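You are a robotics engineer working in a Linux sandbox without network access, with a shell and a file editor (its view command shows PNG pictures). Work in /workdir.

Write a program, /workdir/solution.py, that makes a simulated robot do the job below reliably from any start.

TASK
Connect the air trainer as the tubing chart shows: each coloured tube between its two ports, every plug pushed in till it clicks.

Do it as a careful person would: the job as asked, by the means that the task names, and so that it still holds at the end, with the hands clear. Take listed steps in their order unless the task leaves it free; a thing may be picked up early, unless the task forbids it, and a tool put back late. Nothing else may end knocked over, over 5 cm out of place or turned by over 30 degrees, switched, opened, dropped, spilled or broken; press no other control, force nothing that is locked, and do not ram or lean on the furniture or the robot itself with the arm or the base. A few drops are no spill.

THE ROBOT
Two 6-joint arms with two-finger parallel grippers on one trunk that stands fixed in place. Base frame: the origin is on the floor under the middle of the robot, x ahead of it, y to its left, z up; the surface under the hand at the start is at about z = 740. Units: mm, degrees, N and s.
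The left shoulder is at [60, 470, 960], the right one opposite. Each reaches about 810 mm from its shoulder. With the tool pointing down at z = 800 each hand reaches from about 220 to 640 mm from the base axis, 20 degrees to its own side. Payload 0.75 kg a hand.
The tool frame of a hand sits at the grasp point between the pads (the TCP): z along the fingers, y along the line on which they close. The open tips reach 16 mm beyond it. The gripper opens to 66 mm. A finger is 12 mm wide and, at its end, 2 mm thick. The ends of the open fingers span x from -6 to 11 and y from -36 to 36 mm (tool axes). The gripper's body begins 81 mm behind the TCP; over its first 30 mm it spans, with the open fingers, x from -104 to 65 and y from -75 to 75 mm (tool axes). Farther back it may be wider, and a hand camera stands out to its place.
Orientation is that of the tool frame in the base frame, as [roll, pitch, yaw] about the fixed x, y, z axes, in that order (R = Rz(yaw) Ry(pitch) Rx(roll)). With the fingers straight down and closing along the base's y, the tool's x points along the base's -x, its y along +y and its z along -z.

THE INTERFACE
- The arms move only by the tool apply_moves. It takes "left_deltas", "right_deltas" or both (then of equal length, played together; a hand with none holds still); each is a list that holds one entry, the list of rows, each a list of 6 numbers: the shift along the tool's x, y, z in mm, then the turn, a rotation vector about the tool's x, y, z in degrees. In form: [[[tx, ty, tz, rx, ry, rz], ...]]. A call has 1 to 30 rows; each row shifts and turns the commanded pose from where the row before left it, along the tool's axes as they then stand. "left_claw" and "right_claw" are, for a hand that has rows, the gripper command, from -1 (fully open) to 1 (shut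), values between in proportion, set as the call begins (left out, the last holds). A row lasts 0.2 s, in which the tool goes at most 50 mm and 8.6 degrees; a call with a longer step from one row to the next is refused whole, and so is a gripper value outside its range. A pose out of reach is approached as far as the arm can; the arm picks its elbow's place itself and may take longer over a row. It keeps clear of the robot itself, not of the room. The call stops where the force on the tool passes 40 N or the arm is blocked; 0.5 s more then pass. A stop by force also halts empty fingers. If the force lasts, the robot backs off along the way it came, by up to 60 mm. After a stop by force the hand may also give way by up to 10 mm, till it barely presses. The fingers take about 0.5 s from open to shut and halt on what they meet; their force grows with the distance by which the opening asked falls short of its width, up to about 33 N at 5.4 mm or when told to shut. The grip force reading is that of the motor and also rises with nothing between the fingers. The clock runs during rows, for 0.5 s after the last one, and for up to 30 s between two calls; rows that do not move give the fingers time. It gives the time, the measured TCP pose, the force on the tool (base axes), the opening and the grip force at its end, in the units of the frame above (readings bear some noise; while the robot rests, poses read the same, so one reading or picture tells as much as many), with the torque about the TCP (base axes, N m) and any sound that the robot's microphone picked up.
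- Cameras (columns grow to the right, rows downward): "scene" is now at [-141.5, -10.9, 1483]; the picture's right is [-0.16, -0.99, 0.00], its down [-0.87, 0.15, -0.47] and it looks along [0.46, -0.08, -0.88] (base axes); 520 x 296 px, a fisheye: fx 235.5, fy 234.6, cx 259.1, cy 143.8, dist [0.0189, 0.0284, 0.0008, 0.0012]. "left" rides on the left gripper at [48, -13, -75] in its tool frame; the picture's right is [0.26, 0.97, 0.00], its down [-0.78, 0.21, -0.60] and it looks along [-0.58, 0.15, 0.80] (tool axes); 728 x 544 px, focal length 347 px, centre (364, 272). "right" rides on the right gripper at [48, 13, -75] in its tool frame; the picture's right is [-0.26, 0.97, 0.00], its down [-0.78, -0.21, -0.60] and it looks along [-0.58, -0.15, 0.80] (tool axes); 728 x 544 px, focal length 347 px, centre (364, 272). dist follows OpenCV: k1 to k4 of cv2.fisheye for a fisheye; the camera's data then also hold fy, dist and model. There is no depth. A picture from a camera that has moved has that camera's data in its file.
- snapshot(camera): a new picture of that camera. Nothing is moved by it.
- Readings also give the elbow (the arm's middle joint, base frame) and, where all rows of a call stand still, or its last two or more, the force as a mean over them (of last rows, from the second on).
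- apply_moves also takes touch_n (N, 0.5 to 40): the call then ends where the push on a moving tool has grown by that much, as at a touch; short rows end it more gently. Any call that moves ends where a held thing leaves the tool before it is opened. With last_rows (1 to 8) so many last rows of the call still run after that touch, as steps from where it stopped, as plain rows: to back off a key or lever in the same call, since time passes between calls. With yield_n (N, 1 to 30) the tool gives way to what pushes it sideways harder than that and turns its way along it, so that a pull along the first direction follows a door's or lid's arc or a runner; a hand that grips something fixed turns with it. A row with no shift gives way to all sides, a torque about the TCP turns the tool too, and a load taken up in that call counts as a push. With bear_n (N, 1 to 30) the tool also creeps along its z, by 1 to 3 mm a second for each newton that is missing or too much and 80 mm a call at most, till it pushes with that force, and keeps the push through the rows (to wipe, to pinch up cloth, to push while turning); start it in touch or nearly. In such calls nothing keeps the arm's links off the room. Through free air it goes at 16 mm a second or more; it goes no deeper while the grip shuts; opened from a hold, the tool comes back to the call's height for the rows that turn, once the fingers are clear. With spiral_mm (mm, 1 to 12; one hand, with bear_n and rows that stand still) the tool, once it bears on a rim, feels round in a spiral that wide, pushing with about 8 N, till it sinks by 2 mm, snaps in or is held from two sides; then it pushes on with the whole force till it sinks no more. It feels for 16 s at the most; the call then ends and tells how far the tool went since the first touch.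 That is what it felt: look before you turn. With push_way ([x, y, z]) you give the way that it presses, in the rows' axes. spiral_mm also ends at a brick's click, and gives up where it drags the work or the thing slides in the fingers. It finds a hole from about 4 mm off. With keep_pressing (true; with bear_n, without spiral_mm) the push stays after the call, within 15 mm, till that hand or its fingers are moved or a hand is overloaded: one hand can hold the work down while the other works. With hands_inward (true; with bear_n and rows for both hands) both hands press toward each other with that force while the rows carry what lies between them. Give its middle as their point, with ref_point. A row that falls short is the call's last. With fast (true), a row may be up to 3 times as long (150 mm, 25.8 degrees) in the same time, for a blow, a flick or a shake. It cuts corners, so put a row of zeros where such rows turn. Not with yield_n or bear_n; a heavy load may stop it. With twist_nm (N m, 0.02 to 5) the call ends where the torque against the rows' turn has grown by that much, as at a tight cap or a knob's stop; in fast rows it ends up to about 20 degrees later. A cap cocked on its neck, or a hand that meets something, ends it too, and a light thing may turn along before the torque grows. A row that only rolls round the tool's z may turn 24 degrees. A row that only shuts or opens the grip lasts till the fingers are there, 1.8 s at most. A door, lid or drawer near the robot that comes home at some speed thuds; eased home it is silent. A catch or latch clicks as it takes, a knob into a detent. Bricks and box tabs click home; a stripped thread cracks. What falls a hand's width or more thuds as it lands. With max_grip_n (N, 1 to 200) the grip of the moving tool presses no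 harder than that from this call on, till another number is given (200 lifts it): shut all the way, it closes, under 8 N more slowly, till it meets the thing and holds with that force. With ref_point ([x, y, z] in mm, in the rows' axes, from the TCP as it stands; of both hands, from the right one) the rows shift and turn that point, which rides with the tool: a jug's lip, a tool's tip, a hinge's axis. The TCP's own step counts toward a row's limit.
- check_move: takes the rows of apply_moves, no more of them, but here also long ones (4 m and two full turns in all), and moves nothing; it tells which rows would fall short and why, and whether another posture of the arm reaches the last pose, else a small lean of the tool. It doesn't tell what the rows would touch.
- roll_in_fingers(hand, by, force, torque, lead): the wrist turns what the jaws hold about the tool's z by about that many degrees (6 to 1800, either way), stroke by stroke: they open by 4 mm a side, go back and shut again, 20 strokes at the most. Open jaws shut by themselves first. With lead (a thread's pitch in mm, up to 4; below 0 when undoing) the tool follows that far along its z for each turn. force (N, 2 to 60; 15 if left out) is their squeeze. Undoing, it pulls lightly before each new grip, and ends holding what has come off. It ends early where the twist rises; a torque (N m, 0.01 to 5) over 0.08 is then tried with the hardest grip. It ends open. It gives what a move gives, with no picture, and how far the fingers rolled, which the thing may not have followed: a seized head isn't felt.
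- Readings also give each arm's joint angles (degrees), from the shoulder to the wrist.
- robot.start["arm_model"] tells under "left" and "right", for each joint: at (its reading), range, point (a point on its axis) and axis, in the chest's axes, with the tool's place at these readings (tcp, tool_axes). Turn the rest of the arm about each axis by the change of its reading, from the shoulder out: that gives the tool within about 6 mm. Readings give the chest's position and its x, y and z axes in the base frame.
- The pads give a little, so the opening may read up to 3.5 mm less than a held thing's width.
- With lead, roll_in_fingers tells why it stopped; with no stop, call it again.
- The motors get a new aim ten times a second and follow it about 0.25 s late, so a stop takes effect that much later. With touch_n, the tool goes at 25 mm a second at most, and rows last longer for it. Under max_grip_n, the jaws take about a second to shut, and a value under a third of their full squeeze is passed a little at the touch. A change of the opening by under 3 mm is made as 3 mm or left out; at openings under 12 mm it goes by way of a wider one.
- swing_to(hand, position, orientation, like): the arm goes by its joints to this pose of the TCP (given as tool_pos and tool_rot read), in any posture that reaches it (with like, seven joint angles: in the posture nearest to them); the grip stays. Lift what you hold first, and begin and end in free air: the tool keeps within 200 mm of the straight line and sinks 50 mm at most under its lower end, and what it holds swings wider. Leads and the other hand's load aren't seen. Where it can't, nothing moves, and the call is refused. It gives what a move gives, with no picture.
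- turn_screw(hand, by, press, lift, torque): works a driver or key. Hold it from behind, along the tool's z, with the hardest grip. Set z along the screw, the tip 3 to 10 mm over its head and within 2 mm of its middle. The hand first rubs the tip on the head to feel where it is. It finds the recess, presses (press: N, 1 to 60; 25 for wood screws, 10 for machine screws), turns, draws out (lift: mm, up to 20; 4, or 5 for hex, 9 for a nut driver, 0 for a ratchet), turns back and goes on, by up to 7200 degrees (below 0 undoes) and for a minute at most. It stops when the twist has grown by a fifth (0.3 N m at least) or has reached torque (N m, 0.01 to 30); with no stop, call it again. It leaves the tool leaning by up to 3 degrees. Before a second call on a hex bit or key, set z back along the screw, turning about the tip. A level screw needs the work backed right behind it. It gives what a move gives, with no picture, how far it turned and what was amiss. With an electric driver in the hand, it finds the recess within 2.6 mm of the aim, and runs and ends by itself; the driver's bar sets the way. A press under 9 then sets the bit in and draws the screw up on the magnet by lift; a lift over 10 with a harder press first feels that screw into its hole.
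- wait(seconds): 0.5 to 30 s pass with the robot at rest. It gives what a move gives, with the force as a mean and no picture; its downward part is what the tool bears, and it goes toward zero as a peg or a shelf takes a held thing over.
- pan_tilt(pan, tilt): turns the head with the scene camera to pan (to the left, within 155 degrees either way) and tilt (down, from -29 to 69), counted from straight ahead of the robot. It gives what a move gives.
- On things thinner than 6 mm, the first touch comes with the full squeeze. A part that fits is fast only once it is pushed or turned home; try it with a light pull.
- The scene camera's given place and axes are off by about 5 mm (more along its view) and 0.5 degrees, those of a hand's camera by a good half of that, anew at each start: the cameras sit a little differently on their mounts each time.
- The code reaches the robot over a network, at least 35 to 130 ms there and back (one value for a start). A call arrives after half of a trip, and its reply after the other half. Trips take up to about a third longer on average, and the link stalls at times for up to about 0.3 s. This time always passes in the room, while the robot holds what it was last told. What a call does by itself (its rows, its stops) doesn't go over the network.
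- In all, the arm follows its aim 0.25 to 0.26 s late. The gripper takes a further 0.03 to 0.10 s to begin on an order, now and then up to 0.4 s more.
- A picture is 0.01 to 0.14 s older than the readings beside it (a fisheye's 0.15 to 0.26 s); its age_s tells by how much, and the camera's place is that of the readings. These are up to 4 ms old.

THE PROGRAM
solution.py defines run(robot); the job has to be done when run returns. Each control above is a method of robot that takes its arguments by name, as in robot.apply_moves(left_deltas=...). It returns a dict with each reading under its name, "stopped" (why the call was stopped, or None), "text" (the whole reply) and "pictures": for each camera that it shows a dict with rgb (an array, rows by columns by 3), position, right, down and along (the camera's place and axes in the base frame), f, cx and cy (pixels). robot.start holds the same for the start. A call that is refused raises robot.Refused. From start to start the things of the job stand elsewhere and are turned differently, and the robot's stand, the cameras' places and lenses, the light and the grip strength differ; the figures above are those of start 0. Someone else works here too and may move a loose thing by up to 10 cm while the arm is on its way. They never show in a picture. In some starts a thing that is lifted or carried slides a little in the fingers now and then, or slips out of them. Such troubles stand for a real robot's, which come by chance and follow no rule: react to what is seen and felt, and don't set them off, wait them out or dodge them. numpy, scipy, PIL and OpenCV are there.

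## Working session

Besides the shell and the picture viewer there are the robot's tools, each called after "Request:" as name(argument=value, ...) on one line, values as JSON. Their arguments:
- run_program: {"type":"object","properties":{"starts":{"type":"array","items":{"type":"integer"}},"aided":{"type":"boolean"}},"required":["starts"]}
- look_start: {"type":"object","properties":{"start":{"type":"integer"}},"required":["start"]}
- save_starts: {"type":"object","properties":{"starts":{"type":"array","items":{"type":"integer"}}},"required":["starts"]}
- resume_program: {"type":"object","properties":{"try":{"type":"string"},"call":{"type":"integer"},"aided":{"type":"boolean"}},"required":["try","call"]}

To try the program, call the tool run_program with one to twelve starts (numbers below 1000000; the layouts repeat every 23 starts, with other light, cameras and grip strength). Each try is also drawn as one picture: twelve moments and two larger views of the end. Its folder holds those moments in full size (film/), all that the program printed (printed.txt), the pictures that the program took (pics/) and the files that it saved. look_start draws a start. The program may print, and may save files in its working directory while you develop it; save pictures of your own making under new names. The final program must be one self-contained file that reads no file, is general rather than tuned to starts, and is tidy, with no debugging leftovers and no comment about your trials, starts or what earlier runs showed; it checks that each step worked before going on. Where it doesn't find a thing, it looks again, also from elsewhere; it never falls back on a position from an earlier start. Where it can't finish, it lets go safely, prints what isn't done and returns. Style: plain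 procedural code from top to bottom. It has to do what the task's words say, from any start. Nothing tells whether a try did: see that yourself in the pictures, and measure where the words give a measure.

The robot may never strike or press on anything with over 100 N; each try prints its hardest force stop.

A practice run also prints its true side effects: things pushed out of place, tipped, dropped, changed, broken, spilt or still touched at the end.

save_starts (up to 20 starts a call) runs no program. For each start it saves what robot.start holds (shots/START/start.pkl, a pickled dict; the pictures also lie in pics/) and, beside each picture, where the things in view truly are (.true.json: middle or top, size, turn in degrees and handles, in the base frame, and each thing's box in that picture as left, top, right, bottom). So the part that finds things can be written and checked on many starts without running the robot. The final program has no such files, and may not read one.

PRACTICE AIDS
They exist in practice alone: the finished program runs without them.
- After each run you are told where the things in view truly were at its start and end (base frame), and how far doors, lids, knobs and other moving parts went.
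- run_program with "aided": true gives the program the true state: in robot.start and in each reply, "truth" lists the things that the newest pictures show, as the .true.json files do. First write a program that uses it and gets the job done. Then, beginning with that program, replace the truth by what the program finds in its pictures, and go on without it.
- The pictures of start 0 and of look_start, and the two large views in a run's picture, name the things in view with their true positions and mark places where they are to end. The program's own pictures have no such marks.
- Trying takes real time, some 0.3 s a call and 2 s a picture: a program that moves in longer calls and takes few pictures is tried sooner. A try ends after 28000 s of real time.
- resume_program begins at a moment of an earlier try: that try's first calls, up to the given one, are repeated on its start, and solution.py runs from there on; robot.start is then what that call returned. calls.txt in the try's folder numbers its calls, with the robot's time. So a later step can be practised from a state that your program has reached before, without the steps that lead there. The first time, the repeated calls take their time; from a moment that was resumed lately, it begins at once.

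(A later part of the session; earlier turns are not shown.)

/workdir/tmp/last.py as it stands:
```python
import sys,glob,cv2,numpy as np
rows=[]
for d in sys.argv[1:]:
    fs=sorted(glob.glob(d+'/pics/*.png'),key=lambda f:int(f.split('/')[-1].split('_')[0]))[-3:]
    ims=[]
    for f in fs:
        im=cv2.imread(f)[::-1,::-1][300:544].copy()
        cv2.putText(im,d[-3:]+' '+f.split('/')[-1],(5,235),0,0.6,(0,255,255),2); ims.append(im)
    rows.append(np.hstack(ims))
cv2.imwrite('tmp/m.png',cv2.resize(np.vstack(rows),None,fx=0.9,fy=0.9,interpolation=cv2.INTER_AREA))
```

View /workdir/tmp/m.png

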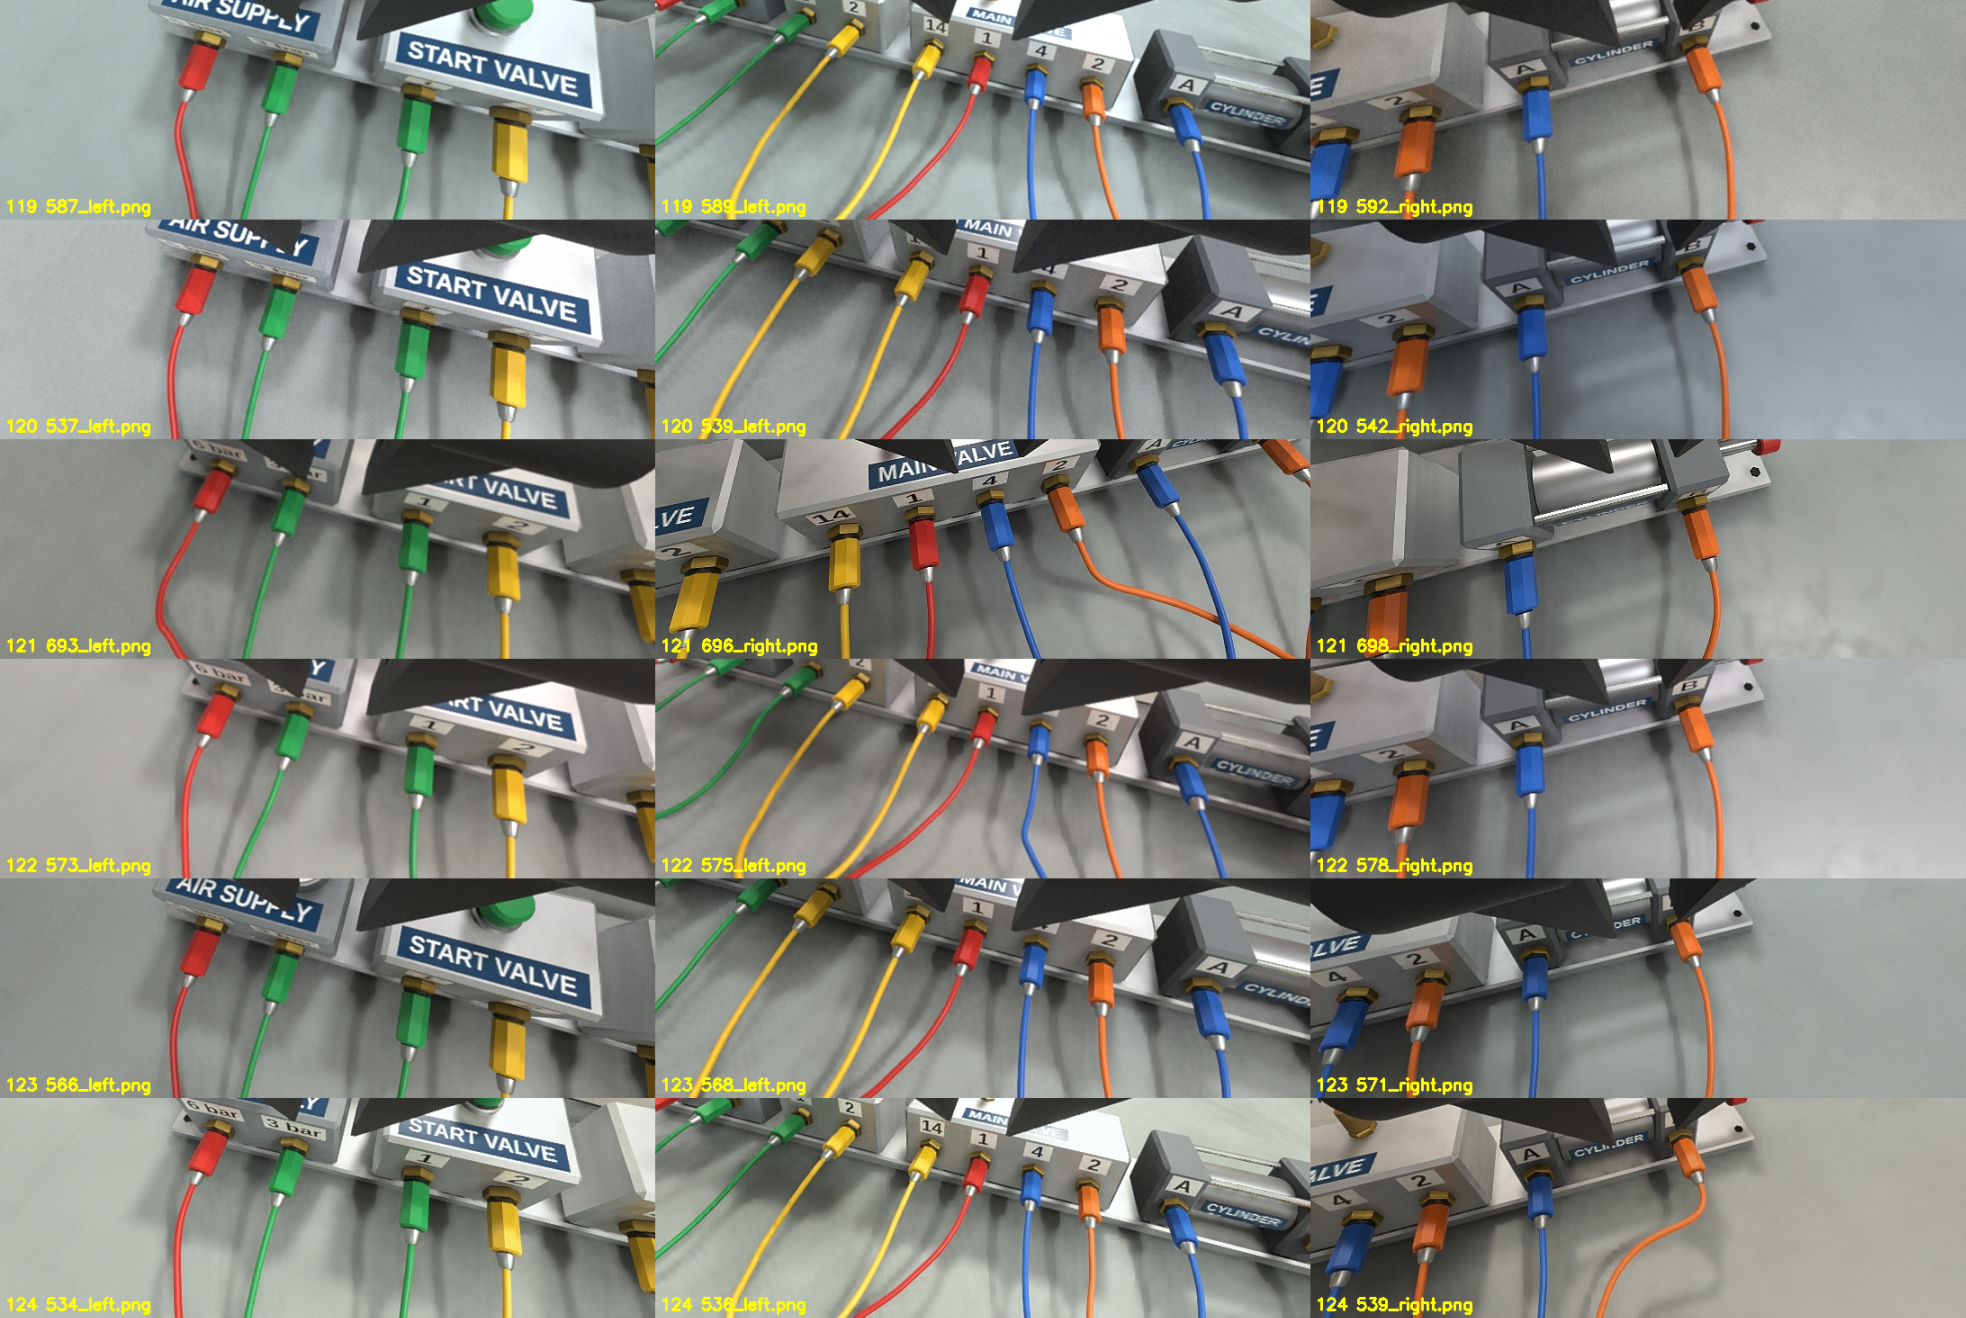

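```bash
cd /workdir && python3 tmp/last.py runs/076_start12[5-9] runs/076_start130; for d in runs/076_start1*; do echo $d $(grep -c wait $d/calls.txt) $(ls $d/pics/*.png | wc -l); done; head -5 runs/076_start121/calls.txt; awk '{print $4,$5,$6,$7}' runs/076_start121/calls.txt | sort | uniq -c
```

```text
runs/076_start119 2 99
runs/076_start120 2 88
runs/076_start121 5 123
runs/076_start122 3 104
runs/076_start123 2 95
runs/076_start124 2 88
runs/076_start125 2 88
runs/076_start126 2 86
runs/076_start127 2 89
runs/076_start128 2 114
runs/076_start129 2 85
runs/076_start130 2 85
1 2.2 s apply_moves
2 4.4 s apply_moves
3 4.5 s snapshot
4 6.1 s apply_moves
5 6.2 s snapshot
    520 apply_moves   
    120 snapshot   
      5 wait   
```

View /workdir/tmp/m.png

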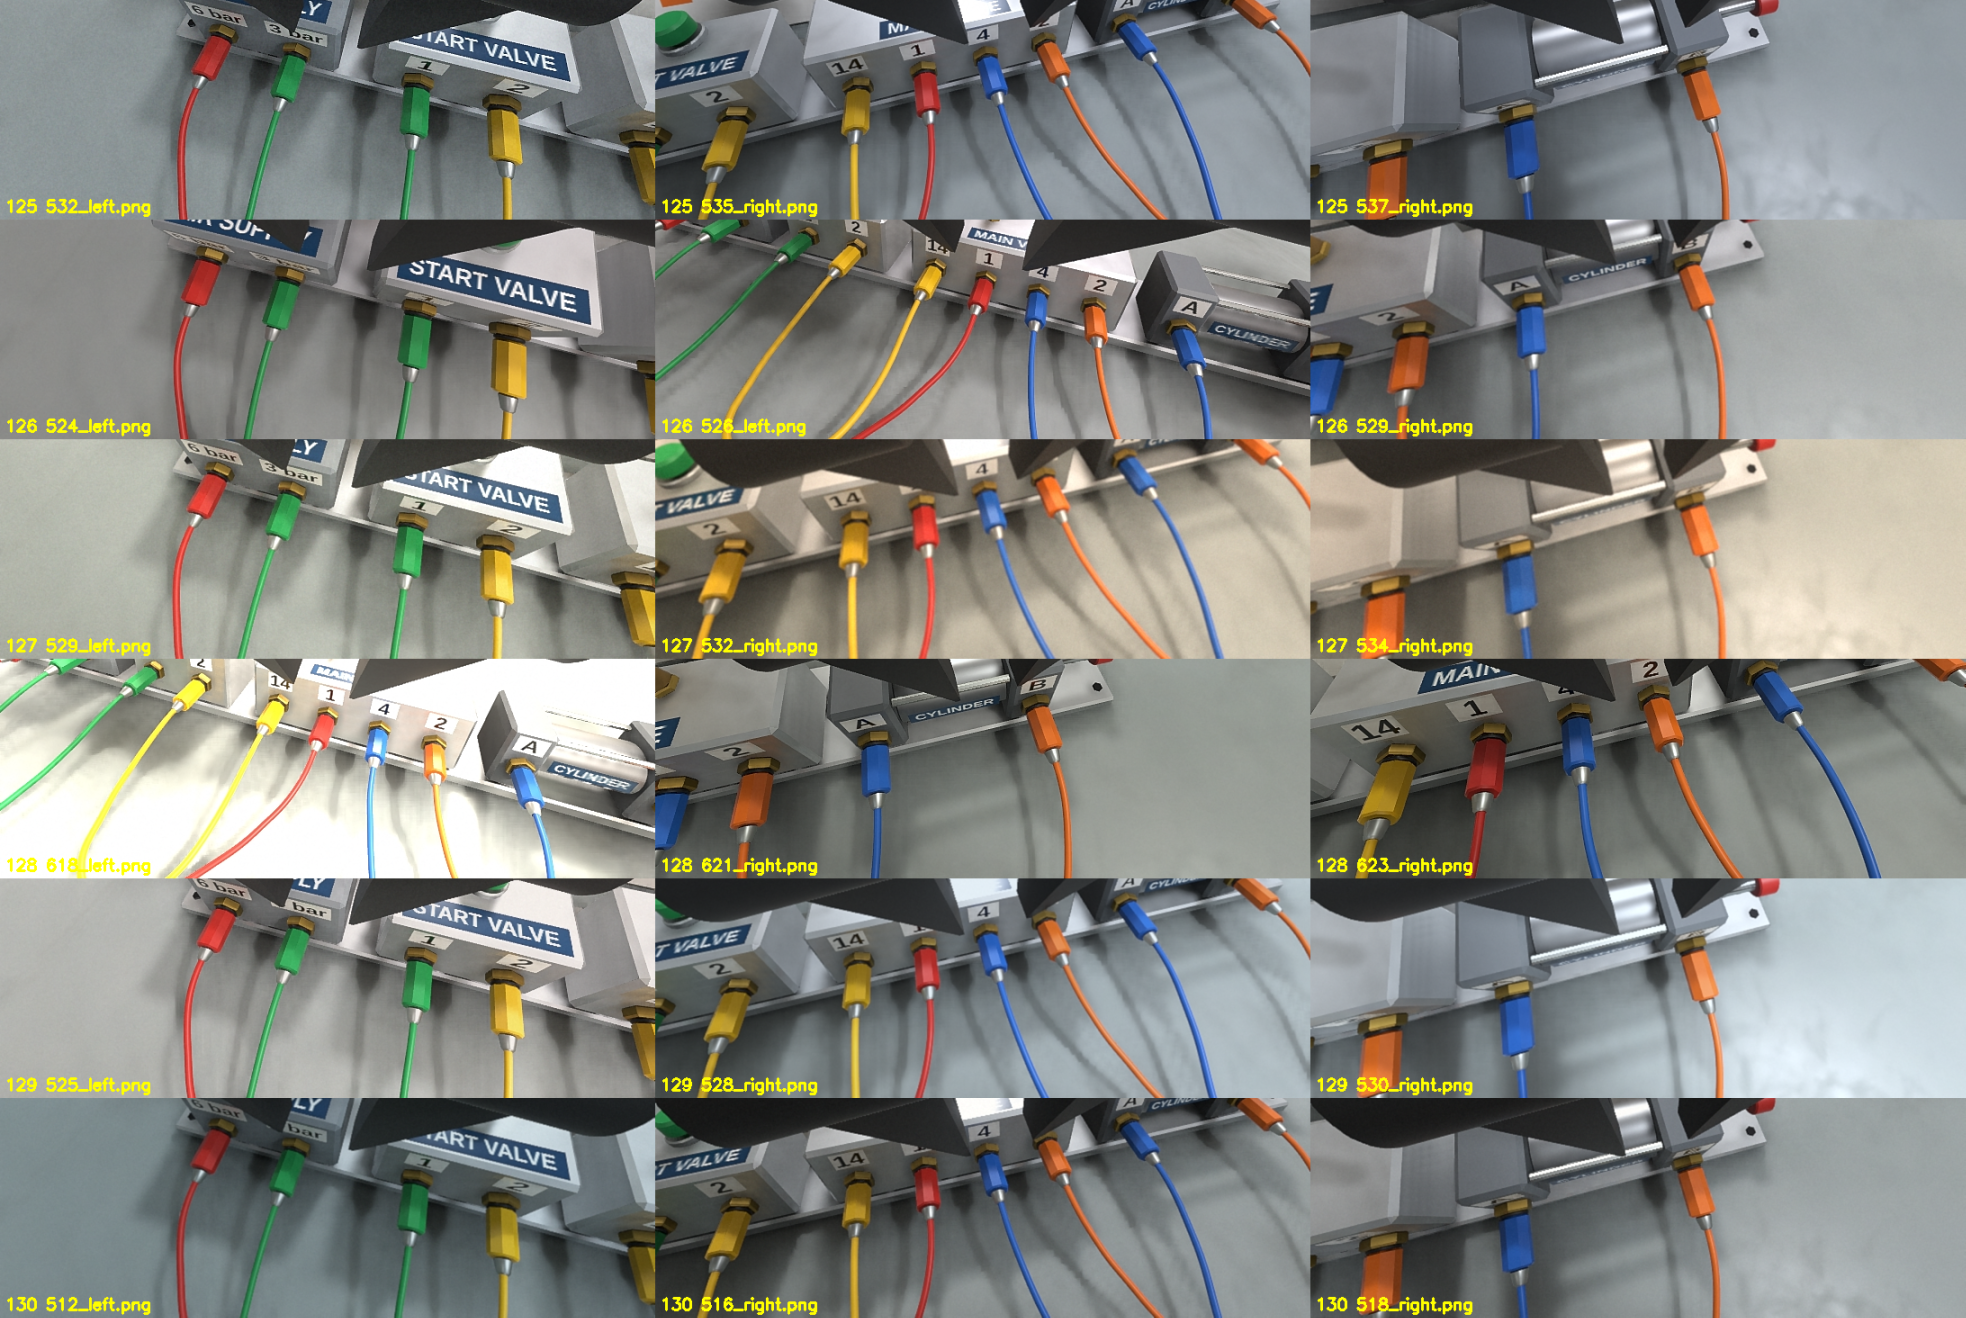

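Request:
run_program(starts=[131,132,133,134,135,136,137,138,139,140,141,142])

```text
start 131: the program ran to its end; ended at 601 s after 476 calls; force stops 0; side effects: none; picture: runs/077_start131/film.png
truly, at the start (base frame, mm): red link tube middle [321.0, 65.0, 743.0]; red tube plug middle [446.0, 148.0, 747.0], turned -87.0 degrees; red tube plug middle [455.0, -2.0, 747.0], turned -87.0 degrees; green link tube middle [363.0, 266.0, 743.0]; green tube plug middle [451.0, 299.0, 747.0], turned -90.0 degrees; green tube plug middle [451.0, 231.0, 747.0], turned -90.0 degrees; yellow link tube middle [265.0, -205.0, 743.0]; yellow tube plug middle [362.0, -210.0, 747.0], turned -112.0 degrees; yellow tube plug middle [332.0, -272.0, 747.0], turned -114.0 degrees; blue link tube middle [329.0, 392.0, 743.0]; blue tube plug middle [415.0, 443.0, 747.0], turned -79.0 degrees; blue tube plug middle [427.0, 376.0, 747.0], turned -79.0 degrees; orange link tube middle [273.0, -114.0, 743.0]; orange tube plug middle [374.0, -70.0, 747.0], turned -80.0 degrees; orange tube plug middle [384.0, -136.0, 747.0], turned -90.0 degrees; start valve button middle [567.0, 163.0, 830.0], slid to -0.0 (shut 0.0, open 5.0)
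truly, at the end (base frame, mm): red link tube middle [403.0, 168.0, 757.0]; red tube plug middle [509.0, 322.0, 780.0], turned -90.0 degrees; red tube plug middle [510.0, 13.0, 780.0], turned -90.0 degrees; green link tube middle [422.0, 229.0, 767.0]; green tube plug middle [509.0, 268.0, 780.0], turned -91.0 degrees; green tube plug middle [509.0, 188.0, 780.0], turned -90.0 degrees; yellow link tube middle [422.0, 99.0, 769.0]; yellow tube plug middle [509.0, 137.0, 780.0], turned -90.0 degrees; yellow tube plug middle [509.0, 59.0, 780.0], turned -90.0 degrees; blue link tube middle [419.0, -91.0, 765.0]; blue tube plug middle [509.0, -33.0, 780.0], turned -90.0 degrees; blue tube plug middle [509.0, -147.0, 780.0], turned -90.0 degrees; orange link tube middle [412.0, -166.0, 761.0]; orange tube plug middle [509.0, -79.0, 780.0], turned -90.0 degrees; orange tube plug middle [509.0, -253.0, 780.0], turned -90.0 degrees
truly, parts that move: start valve button slides from 0 (shut) to 5 (open) mm: -0 at the start, -0 to -0 on the way, -0 at the end
All five tubes are connected.

start 132: the program ran to its end; ended at 646 s after 509 calls; force stops 0; side effects: none; picture: runs/077_start132/film.png
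truly, at the start (base frame, mm): red link tube middle [279.0, 132.0, 743.0]; red tube plug middle [418.0, 187.0, 747.0], turned -98.0 degrees; red tube plug middle [396.0, 39.0, 747.0], turned -98.0 degrees; green link tube middle [242.0, 302.0, 743.0]; green tube plug middle [336.0, 304.0, 747.0], turned -110.0 degrees; green tube plug middle [314.0, 240.0, 747.0], turned -110.0 degrees; yellow link tube middle [275.0, -198.0, 745.0]; yellow tube plug middle [357.0, -154.0, 748.0], turned -82.0 degrees; yellow tube plug middle [369.0, -217.0, 747.0], turned -84.0 degrees; blue link tube middle [306.0, 439.0, 743.0]; blue tube plug middle [387.0, 497.0, 747.0], turned -74.0 degrees; blue tube plug middle [405.0, 432.0, 747.0], turned -74.0 degrees; orange link tube middle [302.0, -125.0, 743.0]; orange tube plug middle [380.0, -45.0, 747.0], turned -60.0 degrees; orange tube plug middle [413.0, -105.0, 747.0], turned -63.0 degrees; start valve button middle [517.0, 213.0, 830.0], slid to -0.0 (shut 0.0, open 5.0)
truly, at the end (base frame, mm): red link tube middle [353.0, 217.0, 757.0]; red tube plug middle [459.0, 63.0, 780.0], turned -90.0 degrees; green link tube middle [372.0, 279.0, 767.0]; green tube plug middle [459.0, 318.0, 780.0], turned -90.0 degrees; green tube plug middle [459.0, 238.0, 780.0], turned -90.0 degrees; yellow link tube middle [372.0, 148.0, 768.0]; yellow tube plug middle [459.0, 187.0, 780.0], turned -90.0 degrees; yellow tube plug middle [459.0, 109.0, 780.0], turned -90.0 degrees; blue link tube middle [369.0, -39.0, 766.0]; blue tube plug middle [459.0, 17.0, 780.0], turned -90.0 degrees; blue tube plug middle [459.0, -97.0, 780.0], turned -90.0 degrees; orange link tube middle [363.0, -116.0, 759.0]; orange tube plug middle [459.0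, -29.0, 780.0], turned -90.0 degrees; orange tube plug middle [459.0, -203.0, 780.0], turned -90.0 degrees; start valve button middle [517.0, 213.0, 830.0], slid to -0.0 (shut 0.0, open 5.0)
truly, parts that move: start valve button slides from 0 (shut) to 5 (open) mm: -0 at the start, -0 to -0 on the way, -0 at the end
All five tubes are connected.

start 133: the program ran to its end; ended at 568 s after 480 calls; force stops 0; side effects: none; picture: runs/077_start133/film.png
truly, at the start (base frame, mm): red link tube middle [264.0, 134.0, 743.0]; red tube plug middle [406.0, 179.0, 747.0], turned -103.0 degrees; red tube plug middle [373.0, 33.0, 747.0], turned -103.0 degrees; green link tube middle [384.0, 307.0, 745.0]; green tube plug middle [478.0, 306.0, 748.0], turned -113.0 degrees; green tube plug middle [455.0, 243.0, 747.0], turned -110.0 degrees; yellow link tube middle [235.0, -84.0, 745.0]; yellow tube plug middle [328.0, -73.0, 747.0], turned -103.0 degrees; yellow tube plug middle [314.0, -135.0, 747.0], turned -103.0 degrees; blue link tube middle [330.0, 373.0, 744.0]; blue tube plug middle [405.0, 442.0, 747.0], turned -68.0 degrees; blue tube plug middle [425.0, 381.0, 748.0], turned -61.0 degrees; orange link tube middle [294.0, -48.0, 743.0]; orange tube plug middle [406.0, -56.0, 747.0], turned -112.0 degrees; orange tube plug middle [379.0, -119.0, 747.0], turned -111.0 degrees; start valve button middle [567.0, 213.0, 830.0], slid to -0.0 (shut 0.0, open 5.0)
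truly, at the end (base frame, mm): red link tube middle [402.0, 218.0, 757.0]; red tube plug middle [509.0, 63.0, 780.0], turned -90.0 degrees; green link tube middle [422.0, 278.0, 767.0]; green tube plug middle [509.0, 318.0, 780.0], turned -90.0 degrees; green tube plug middle [510.0, 238.0, 780.0], turned -90.0 degrees; yellow link tube middle [423.0, 148.0, 767.0]; yellow tube plug middle [509.0, 187.0, 780.0], turned -91.0 degrees; yellow tube plug middle [509.0, 109.0, 780.0], turned -90.0 degrees; blue link tube middle [419.0, -40.0, 765.0]; blue tube plug middle [509.0, 17.0, 780.0], turned -91.0 degrees; blue tube plug middle [509.0, -97.0, 780.0], turned -90.0 degrees; orange link tube middle [412.0, -115.0, 761.0]; orange tube plug middle [509.0, -29.0, 780.0], turned -90.0 degrees; orange tube plug middle [509.0, -203.0, 780.0], turned -90.0 degrees
truly, parts that move: start valve button slides from 0 (shut) to 5 (open) mm: -0 at the start, -0 to -0 on the way, -0 at the end
All five tubes are connected.

start 134: the program ran to its end; ended at 678 s after 552 calls; force stops 0; side effects: none; picture: runs/077_start134/film.png
truly, at the start (base frame, mm): red link tube middle [312.0, 17.0, 743.0]; red tube plug middle [474.0, 39.0, 747.0], turned -124.0 degrees; red tube plug middle [390.0, -85.0, 747.0], turned -124.0 degrees; green link tube middle [295.0, 109.0, 743.0]; green tube plug middle [364.0, 174.0, 747.0], turned -68.0 degrees; green tube plug middle [390.0, 111.0, 747.0], turned -68.0 degrees; yellow link tube middle [369.0, -385.0, 743.0]; yellow tube plug middle [462.0, -369.0, 747.0], turned -101.0 degrees; yellow tube plug middle [449.0, -436.0, 747.0], turned -101.0 degrees; blue link tube middle [385.0, 164.0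, 743.0]; blue tube plug middle [474.0, 209.0, 747.0], turned -83.0 degrees; blue tube plug middle [482.0, 141.0, 747.0], turned -83.0 degrees; orange link tube middle [301.0, -271.0, 743.0]; orange tube plug middle [380.0, -192.0, 747.0], turned -63.0 degrees; orange tube plug middle [412.0, -252.0, 747.0], turned -63.0 degrees; start valve button middle [567.0, 63.0, 830.0], slid to -0.0 (shut 0.0, open 5.0)
truly, at the end (base frame, mm): red link tube middle [404.0, 57.0, 757.0]; red tube plug middle [509.0, 222.0, 780.0], turned -90.0 degrees; green link tube middle [422.0, 129.0, 766.0]; green tube plug middle [509.0, 168.0, 780.0], turned -91.0 degrees; green tube plug middle [509.0, 88.0, 780.0], turned -90.0 degrees; yellow link tube middle [422.0, -1.0, 767.0]; yellow tube plug middle [509.0, 37.0, 780.0], turned -90.0 degrees; yellow tube plug middle [509.0, -41.0, 780.0], turned -89.0 degrees; blue link tube middle [419.0, -190.0, 767.0]; blue tube plug middle [510.0, -247.0, 780.0], turned -90.0 degrees; orange link tube middle [412.0, -265.0, 761.0]; orange tube plug middle [509.0, -179.0, 780.0], turned -90.0 degrees; orange tube plug middle [510.0, -353.0, 780.0], turned -91.0 degrees
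truly, parts that move: start valve button slides from 0 (shut) to 5 (open) mm: -0 at the start, -0 to -0 on the way, -0 at the end
All five tubes are connected.

start 135: the program ran to its end; ended at 643 s after 516 calls; force stops 0; side effects: none; picture: runs/077_start135/film.png
truly, at the start (base frame, mm): red link tube middle [291.0, 89.0, 743.0]; red tube plug middle [440.0, 96.0, 747.0], turned -117.0 degrees; red tube plug middle [371.0, -37.0, 747.0], turned -117.0 degrees; green link tube middle [298.0, 170.0, 745.0]; green tube plug middle [379.0, 220.0, 747.0], turned -78.0 degrees; green tube plug middle [392.0, 154.0, 748.0], turned -79.0 degrees; yellow link tube middle [263.0, -225.0, 743.0]; yellow tube plug middle [354.0, -247.0, 747.0], turned -123.0 degrees; yellow tube plug middle [324.0, -295.0, 747.0], turned -119.0 degrees; blue link tube middle [260.0, 244.0, 743.0]; blue tube plug middle [320.0, 324.0, 747.0], turned -57.0 degrees; blue tube plug middle [357.0, 268.0, 747.0], turned -57.0 degrees; orange link tube middle [347.0, -178.0, 743.0]; orange tube plug middle [463.0, -167.0, 747.0], turned -102.0 degrees; orange tube plug middle [440.0, -233.0, 747.0], turned -99.0 degrees; start valve button middle [567.0, 113.0, 830.0], slid to -0.0 (shut 0.0, open 5.0)
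truly, at the end (base frame, mm): red link tube middle [403.0, 119.0, 757.0]; red tube plug middle [509.0, 272.0, 780.0], turned -90.0 degrees; green link tube middle [422.0, 178.0, 767.0]; green tube plug middle [509.0, 218.0, 780.0], turned -90.0 degrees; green tube plug middle [509.0, 138.0, 780.0], turned -90.0 degrees; yellow link tube middle [422.0, 47.0, 768.0]; yellow tube plug middle [509.0, 87.0, 780.0], turned -90.0 degrees; yellow tube plug middle [509.0, 9.0, 780.0], turned -90.0 degrees; blue link tube middle [419.0, -143.0, 765.0]; blue tube plug middle [509.0, -197.0, 780.0], turned -90.0 degrees; orange link tube middle [412.0, -216.0, 761.0]; orange tube plug middle [509.0, -303.0, 780.0], turned -90.0 degrees
truly, parts that move: start valve button slides from 0 (shut) to 5 (open) mm: -0 at the start, -0 to -0 on the way, -0 at the end
All five tubes are connected.

start 136: the program ran to its end; ended at 769 s after 634 calls; force stops 0; side effects: none; picture: runs/077_start136/film.png
truly, at the start (base frame, mm): red link tube middle [308.0, 202.0, 743.0]; red tube plug middle [468.0, 245.0, 747.0], turned -119.0 degrees; red tube plug middle [395.0, 114.0, 747.0], turned -119.0 degrees; green link tube middle [274.0, 285.0, 743.0]; green tube plug middle [337.0, 356.0, 747.0], turned -62.0 degrees; green tube plug middle [368.0, 296.0, 747.0], turned -62.0 degrees; yellow link tube middle [391.0, -218.0, 743.0]; yellow tube plug middle [486.0, -219.0, 747.0], turned -70.0 degrees; blue link tube middle [321.0, 507.0, 743.0]; blue tube plug middle [419.0, 490.0, 747.0], turned -120.0 degrees; blue tube plug middle [385.0, 431.0, 747.0], turned -120.0 degrees; orange link tube middle [351.0, 63.0, 743.0]; orange tube plug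 middle [459.0, 34.0, 747.0], turned -122.0 degrees; orange tube plug middle [422.0, -23.0, 747.0], turned -122.0 degrees; start valve button middle [567.0, 263.0, 830.0], slid to -0.0 (shut 0.0, open 5.0)
truly, at the end (base frame, mm): red link tube middle [406.0, 254.0, 757.0]; red tube plug middle [509.0, 113.0, 780.0], turned -90.0 degrees; green link tube middle [422.0, 329.0, 766.0]; green tube plug middle [509.0, 368.0, 780.0], turned -90.0 degrees; green tube plug middle [509.0, 288.0, 780.0], turned -90.0 degrees; yellow link tube middle [422.0, 198.0, 770.0]; yellow tube plug middle [509.0, 237.0, 780.0], turned -90.0 degrees; yellow tube plug middle [509.0, 159.0, 780.0], turned -90.0 degrees; blue link tube middle [421.0, 6.0, 764.0]; blue tube plug middle [509.0, 67.0, 780.0], turned -90.0 degrees; blue tube plug middle [509.0, -47.0, 780.0], turned -90.0 degrees; orange link tube middle [412.0, -66.0, 761.0]; orange tube plug middle [509.0, 21.0, 780.0], turned -89.0 degrees; start valve button middle [567.0, 263.0, 830.0], slid to -0.0 (shut 0.0, open 5.0)
truly, parts that move: start valve button slides from 0 (shut) to 5 (open) mm: -0 at the start, -0 to -0 on the way, -0 at the end
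All five tubes are connected.

start 137: the program ran to its end; ended at 720 s after 596 calls; force stops 0; side effects: none; picture: runs/077_start137/film.png
truly, at the start (base frame, mm): red link tube middle [285.0, 154.0, 743.0]; red tube plug middle [431.0, 185.0, 747.0], turned -108.0 degrees; red tube plug middle [385.0, 42.0, 747.0], turned -108.0 degrees; green link tube middle [286.0, 186.0, 744.0]; green tube plug middle [372.0, 230.0, 748.0], turned -82.0 degrees; green tube plug middle [377.0, 163.0, 747.0], turned -83.0 degrees; yellow link tube middle [256.0, -72.0, 743.0]; yellow tube plug middle [351.0, -74.0, 747.0], turned -112.0 degrees; yellow tube plug middle [326.0, -137.0, 747.0], turned -112.0 degrees; blue link tube middle [364.0, 396.0, 743.0]; blue tube plug middle [443.0, 458.0, 747.0], turned -72.0 degrees; blue tube plug middle [464.0, 393.0, 747.0], turned -72.0 degrees; orange link tube middle [346.0, -40.0, 744.0]; orange tube plug middle [457.0, -21.0, 747.0], turned -102.0 degrees; orange tube plug middle [443.0, -88.0, 747.0], turned -102.0 degrees; tubing chart middle [750.0, -21.0, 873.0], turned -89.0 degrees
truly, at the end (base frame, mm): red link tube middle [402.0, 208.0, 762.0]; red tube plug middle [509.0, 63.0, 780.0], turned -91.0 degrees; green link tube middle [423.0, 278.0, 764.0]; green tube plug middle [509.0, 318.0, 780.0], turned -90.0 degrees; green tube plug middle [509.0, 238.0, 780.0], turned -90.0 degrees; yellow link tube middle [427.0, 132.0, 775.0]; yellow tube plug middle [509.0, 187.0, 780.0], turned 90.0 degrees; yellow tube plug middle [509.0, 109.0, 780.0], turned -91.0 degrees; blue link tube middle [419.0, -40.0, 766.0]; blue tube plug middle [509.0, 17.0, 780.0], turned -89.0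 degrees; blue tube plug middle [509.0, -97.0, 780.0], turned -89.0 degrees; orange link tube middle [413.0, -120.0, 759.0]; orange tube plug middle [509.0, -29.0, 780.0], turned -89.0 degrees; orange tube plug middle [510.0, -203.0, 780.0], turned -90.0 degrees; start valve button middle [567.0, 213.0, 830.0], slid to -0.0 (shut 0.0, open 5.0)
truly, parts that move: start valve button slides from 0 (shut) to 5 (open) mm: -0 at the start, -0 to -0 on the way, -0 at the end
All five tubes are connected.

start 138: the program ran to its end; ended at 679 s after 576 calls; force stops 0; side effects: none; picture: runs/077_start138/film.png
truly, at the start (base frame, mm): red link tube middle [329.0, 30.0, 743.0]; red tube plug middle [478.0, 41.0, 747.0], turned -116.0 degrees; red tube plug middle [412.0, -94.0, 747.0], turned -116.0 degrees; green link tube middle [380.0, 177.0, 743.0]; green tube plug middle [474.0, 191.0, 747.0], turned -103.0 degrees; green tube plug middle [459.0, 124.0, 747.0], turned -102.0 degrees; yellow link tube middle [259.0, -236.0, 745.0]; yellow tube plug middle [351.0, -213.0, 748.0], turned -97.0 degrees; yellow tube plug middle [344.0, -279.0, 748.0], turned -96.0 degrees; blue link tube middle [309.0, 319.0, 743.0]; blue tube plug middle [409.0, 313.0, 747.0], turned -113.0 degrees; blue tube plug middle [382.0, 251.0, 747.0], turned -113.0 degrees; orange link tube middle [326.0, -229.0, 743.0]; orange tube plug middle [405.0, -149.0, 747.0], turned -62.0 degrees; orange tube plug middle [436.0, -209.0, 747.0], turned -62.0 degrees; start valve button middle [567.0, 63.0, 830.0], slid to -0.0 (shut 0.0, open 5.0)
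truly, at the end (base frame, mm): red link tube middle [403.0, 67.0, 757.0]; red tube plug middle [509.0, 222.0, 780.0], turned -90.0 degrees; green link tube middle [422.0, 128.0, 766.0]; green tube plug middle [509.0, 168.0, 780.0], turned -90.0 degrees; green tube plug middle [509.0, 88.0, 780.0], turned -90.0 degrees; yellow link tube middle [422.0, -3.0, 774.0]; yellow tube plug middle [509.0, -41.0, 780.0], turned 91.0 degrees; yellow tube plug middle [509.0, 37.0, 780.0], turned 90.0 degrees; blue link tube middle [420.0, -194.0, 765.0]; blue tube plug middle [509.0, -247.0, 780.0], turned -90.0 degrees; orange link tube middle [412.0, -266.0, 761.0]; orange tube plug middle [509.0, -179.0, 780.0], turned -90.0 degrees; orange tube plug middle [509.0, -353.0, 780.0], turned -90.0 degrees
truly, parts that move: start valve button slides from 0 (shut) to 5 (open) mm: -0 at the start, -0 to -0 on the way, -0 at the end
All five tubes are connected.

start 139: the program ran to its end; ended at 659 s after 524 calls; force stops 0; side effects: none; picture: runs/077_start139/film.png
truly, at the start (base frame, mm): red link tube middle [309.0, 86.0, 743.0]; red tube plug middle [423.0, 183.0, 747.0], turned -80.0 degrees; red tube plug middle [450.0, 35.0, 747.0], turned -80.0 degrees; green link tube middle [362.0, 308.0, 745.0]; green tube plug middle [451.0, 337.0, 747.0], turned -94.0 degrees; green tube plug middle [450.0, 268.0, 747.0], turned -93.0 degrees; yellow link tube middle [295.0, -225.0, 743.0]; yellow tube plug middle [373.0, -172.0, 747.0], turned -77.0 degrees; yellow tube plug middle [389.0, -238.0, 747.0], turned -77.0 degrees; blue link tube middle [370.0, 386.0, 744.0]; blue tube plug middle [447.0, 455.0, 747.0], turned -64.0 degrees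; blue tube plug middle [463.0, 392.0, 748.0], turned -65.0 degrees; orange link tube middle [287.0, -1.0, 744.0]; orange tube plug middle [382.0, 59.0, 747.0], turned -76.0 degrees; orange tube plug middle [399.0, -7.0, 747.0], turned -75.0 degrees; start valve button middle [567.0, 213.0, 830.0], slid to -0.0 (shut 0.0, open 5.0)
truly, at the end (base frame, mm): red link tube middle [402.0, 218.0, 757.0]; red tube plug middle [509.0, 63.0, 780.0], turned -90.0 degrees; green link tube middle [422.0, 278.0, 769.0]; green tube plug middle [509.0, 318.0, 780.0], turned -90.0 degrees; green tube plug middle [509.0, 238.0, 780.0], turned -90.0 degrees; yellow link tube middle [422.0, 148.0, 769.0]; yellow tube plug middle [509.0, 187.0, 780.0], turned -90.0 degrees; yellow tube plug middle [509.0, 109.0, 780.0], turned -90.0 degrees; blue link tube middle [419.0, -39.0, 771.0]; blue tube plug middle [510.0, -97.0, 780.0], turned 90.0 degrees; blue tube plug middle [509.0, 17.0, 780.0], turned 90.0 degrees; orange link tube middle [412.0, -113.0, 765.0]; orange tube plug middle [509.0, -203.0, 780.0], turned 90.0 degrees; orange tube plug middle [509.0, -29.0, 780.0], turned 90.0 degrees; start valve button middle [567.0, 213.0, 830.0], slid to -0.0 (shut 0.0, open 5.0)
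truly, parts that move: start valve button slides from 0 (shut) to 5 (open) mm: -0 at the start, -0 to -0 on the way, -0 at the end
All five tubes are connected.

start 140: the program ran to its end; ended at 633 s after 489 calls; force stops 0; side effects: none; picture: runs/077_start140/film.png
truly, at the start (base frame, mm): red link tube middle [332.0, 32.0, 743.0]; red tube plug middle [479.0, 58.0, 747.0], turned -110.0 degrees; red tube plug middle [428.0, -83.0, 747.0], turned -110.0 degrees; green link tube middle [363.0, 146.0, 743.0]; green tube plug middle [452.0, 178.0, 747.0], turned -91.0 degrees; green tube plug middle [451.0, 110.0, 747.0], turned -91.0 degrees; yellow link tube middle [322.0, -275.0, 743.0]; yellow tube plug middle [416.0, -265.0, 747.0], turned -105.0 degrees; yellow tube plug middle [399.0, -331.0, 747.0], turned -105.0 degrees; blue link tube middle [288.0, 344.0, 743.0]; blue tube plug middle [385.0, 369.0, 747.0], turned -96.0 degrees; blue tube plug middle [378.0, 301.0, 747.0], turned -96.0 degrees; orange link tube middle [290.0, -182.0, 743.0]; orange tube plug middle [392.0, -134.0, 747.0], turned -82.0 degrees; orange tube plug middle [401.0, -202.0, 747.0], turned -82.0 degrees; start valve button middle [567.0, 113.0, 830.0], slid to -0.0 (shut 0.0, open 5.0)
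truly, at the end (base frame, mm): red link tube middle [402.0, 117.0, 757.0]; red tube plug middle [509.0, 272.0, 780.0], turned -90.0 degrees; green link tube middle [422.0, 179.0, 766.0]; green tube plug middle [509.0, 218.0, 780.0], turned -90.0 degrees; green tube plug middle [509.0, 138.0, 780.0], turned -90.0 degrees; yellow link tube middle [422.0, 49.0, 768.0]; yellow tube plug middle [509.0, 87.0, 780.0], turned -90.0 degrees; yellow tube plug middle [509.0, 9.0, 780.0], turned -90.0 degrees; blue link tube middle [419.0, -143.0, 764.0]; blue tube plug middle [509.0, -197.0, 780.0], turned -90.0 degrees; orange link tube middle [412.0, -216.0, 760.0]; orange tube plug middle [509.0, -303.0, 780.0], turned -90.0 degrees
truly, parts that move: start valve button slides from 0 (shut) to 5 (open) mm: -0 at the start, -0 to -0 on the way, -0 at the end
All five tubes are connected.

start 141: the program ran to its end; ended at 753 s after 622 calls; force stops 0; side effects: none; picture: runs/077_start141/film.png
truly, at the start (base frame, mm): red link tube middle [374.0, -135.0, 743.0]; red tube plug middle [449.0, -6.0, 747.0], turned -60.0 degrees; red tube plug middle [523.0, -136.0, 747.0], turned -60.0 degrees; green link tube middle [372.0, 172.0, 743.0]; green tube plug middle [466.0, 184.0, 747.0], turned -104.0 degrees; green tube plug middle [450.0, 117.0, 747.0], turned -104.0 degrees; yellow link tube middle [307.0, -350.0, 743.0]; yellow tube plug middle [383.0, -293.0, 747.0], turned -74.0 degrees; yellow tube plug middle [401.0, -358.0, 747.0], turned -74.0 degrees; blue link tube middle [274.0, 235.0, 743.0]; blue tube plug middle [358.0, 289.0, 747.0], turned -77.0 degrees; blue tube plug middle [373.0, 223.0, 747.0], turned -77.0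 degrees; orange link tube middle [414.0, -296.0, 743.0]; orange tube plug middle [509.0, -237.0, 747.0], turned -76.0 degrees; orange tube plug middle [526.0, -303.0, 747.0], turned -76.0 degrees; start valve button middle [617.0, 63.0, 830.0], slid to -0.0 (shut 0.0, open 5.0)
truly, at the end (base frame, mm): red link tube middle [452.0, 68.0, 757.0]; red tube plug middle [559.0, 222.0, 780.0], turned -90.0 degrees; green link tube middle [472.0, 128.0, 770.0]; green tube plug middle [559.0, 168.0, 780.0], turned -90.0 degrees; green tube plug middle [559.0, 88.0, 780.0], turned -90.0 degrees; yellow link tube middle [472.0, -3.0, 771.0]; yellow tube plug middle [559.0, 37.0, 780.0], turned -90.0 degrees; yellow tube plug middle [559.0, -41.0, 780.0], turned -90.0 degrees; blue link tube middle [470.0, -196.0, 764.0]; blue tube plug middle [559.0, -247.0, 780.0], turned -90.0 degrees; orange link tube middle [462.0, -266.0, 760.0]; orange tube plug middle [559.0, -179.0, 780.0], turned -90.0 degrees
truly, parts that move: start valve button slides from 0 (shut) to 5 (open) mm: -0 at the start, -0 to -0 on the way, -0 at the end
All five tubes are connected.

start 142: the program ran to its end; ended at 720 s after 574 calls; force stops 0; side effects: none; picture: runs/077_start142/film.png
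truly, at the start (base frame, mm): red link tube middle [329.0, 142.0, 744.0]; red tube plug middle [479.0, 153.0, 747.0], turned -117.0 degrees; red tube plug middle [411.0, 18.0, 747.0], turned -114.0 degrees; green link tube middle [307.0, 94.0, 745.0]; green tube plug middle [378.0, 164.0, 747.0], turned -63.0 degrees; green tube plug middle [399.0, 92.0, 748.0], turned -68.0 degrees; yellow link tube middle [366.0, -252.0, 743.0]; yellow tube plug middle [460.0, -235.0, 747.0], turned -100.0 degrees; yellow tube plug middle [447.0, -302.0, 747.0], turned -100.0 degrees; blue link tube middle [335.0, 433.0, 743.0]; blue tube plug middle [433.0, 452.0, 747.0], turned -99.0 degrees; blue tube plug middle [422.0, 385.0, 747.0], turned -99.0 degrees; orange link tube middle [299.0, -169.0, 743.0]; orange tube plug middle [382.0, -94.0, 747.0], turned -65.0 degrees; orange tube plug middle [410.0, -155.0, 747.0], turned -65.0 degrees; start valve button middle [567.0, 163.0, 830.0], slid to -0.0 (shut 0.0, open 5.0)
truly, at the end (base frame, mm): red link tube middle [402.0, 164.0, 757.0]; red tube plug middle [509.0, 322.0, 780.0], turned -90.0 degrees; red tube plug middle [509.0, 13.0, 780.0], turned -90.0 degrees; green link tube middle [423.0, 234.0, 765.0]; green tube plug middle [509.0, 268.0, 780.0], turned -90.0 degrees; green tube plug middle [509.0, 188.0, 780.0], turned -90.0 degrees; yellow link tube middle [422.0, 98.0, 772.0]; yellow tube plug middle [509.0, 137.0, 780.0], turned -90.0 degrees; yellow tube plug middle [509.0, 59.0, 780.0], turned -90.0 degrees; blue link tube middle [419.0, -89.0, 766.0]; blue tube plug middle [509.0, -33.0, 780.0], turned -90.0 degrees; blue tube plug middle [509.0, -147.0, 780.0], turned -90.0 degrees; orange link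 tube middle [412.0, -166.0, 761.0]; orange tube plug middle [509.0, -79.0, 780.0], turned -90.0 degrees; orange tube plug middle [509.0, -253.0, 780.0], turned -90.0 degrees
truly, parts that move: start valve button slides from 0 (shut) to 5 (open) mm: -0 at the start, -0 to -0 on the way, -0 at the end
All five tubes are connected.
```

```bash
cd /workdir && cat > tmp/sheet.py <<'E'
import sys,glob,cv2,numpy as np
d=sys.argv[1]; a,b=int(sys.argv[2]),int(sys.argv[3])
fs=sorted(glob.glob(d+'/pics/*.png'),key=lambda f:int(f.split('/')[-1].split('_')[0]))[a:b]
ims=[]
for f in fs:
    im=cv2.resize(cv2.imread(f)[::-1,::-1][224:544],None,fx=0.3,fy=0.3,interpolation=cv2.INTER_AREA)
    cv2.putText(im,f.split('/')[-1][:5],(2,92),0,0.4,(0,255,255),1); ims.append(im)
while len(ims)%9: ims.append(ims[0]*0)
cv2.imwrite('tmp/m.png',np.vstack([np.hstack(ims[i:i+9]) for i in range(0,len(ims),9)]))
E
python3 tmp/sheet.py runs/076_start121 19 200
```

```text
(no output)
```

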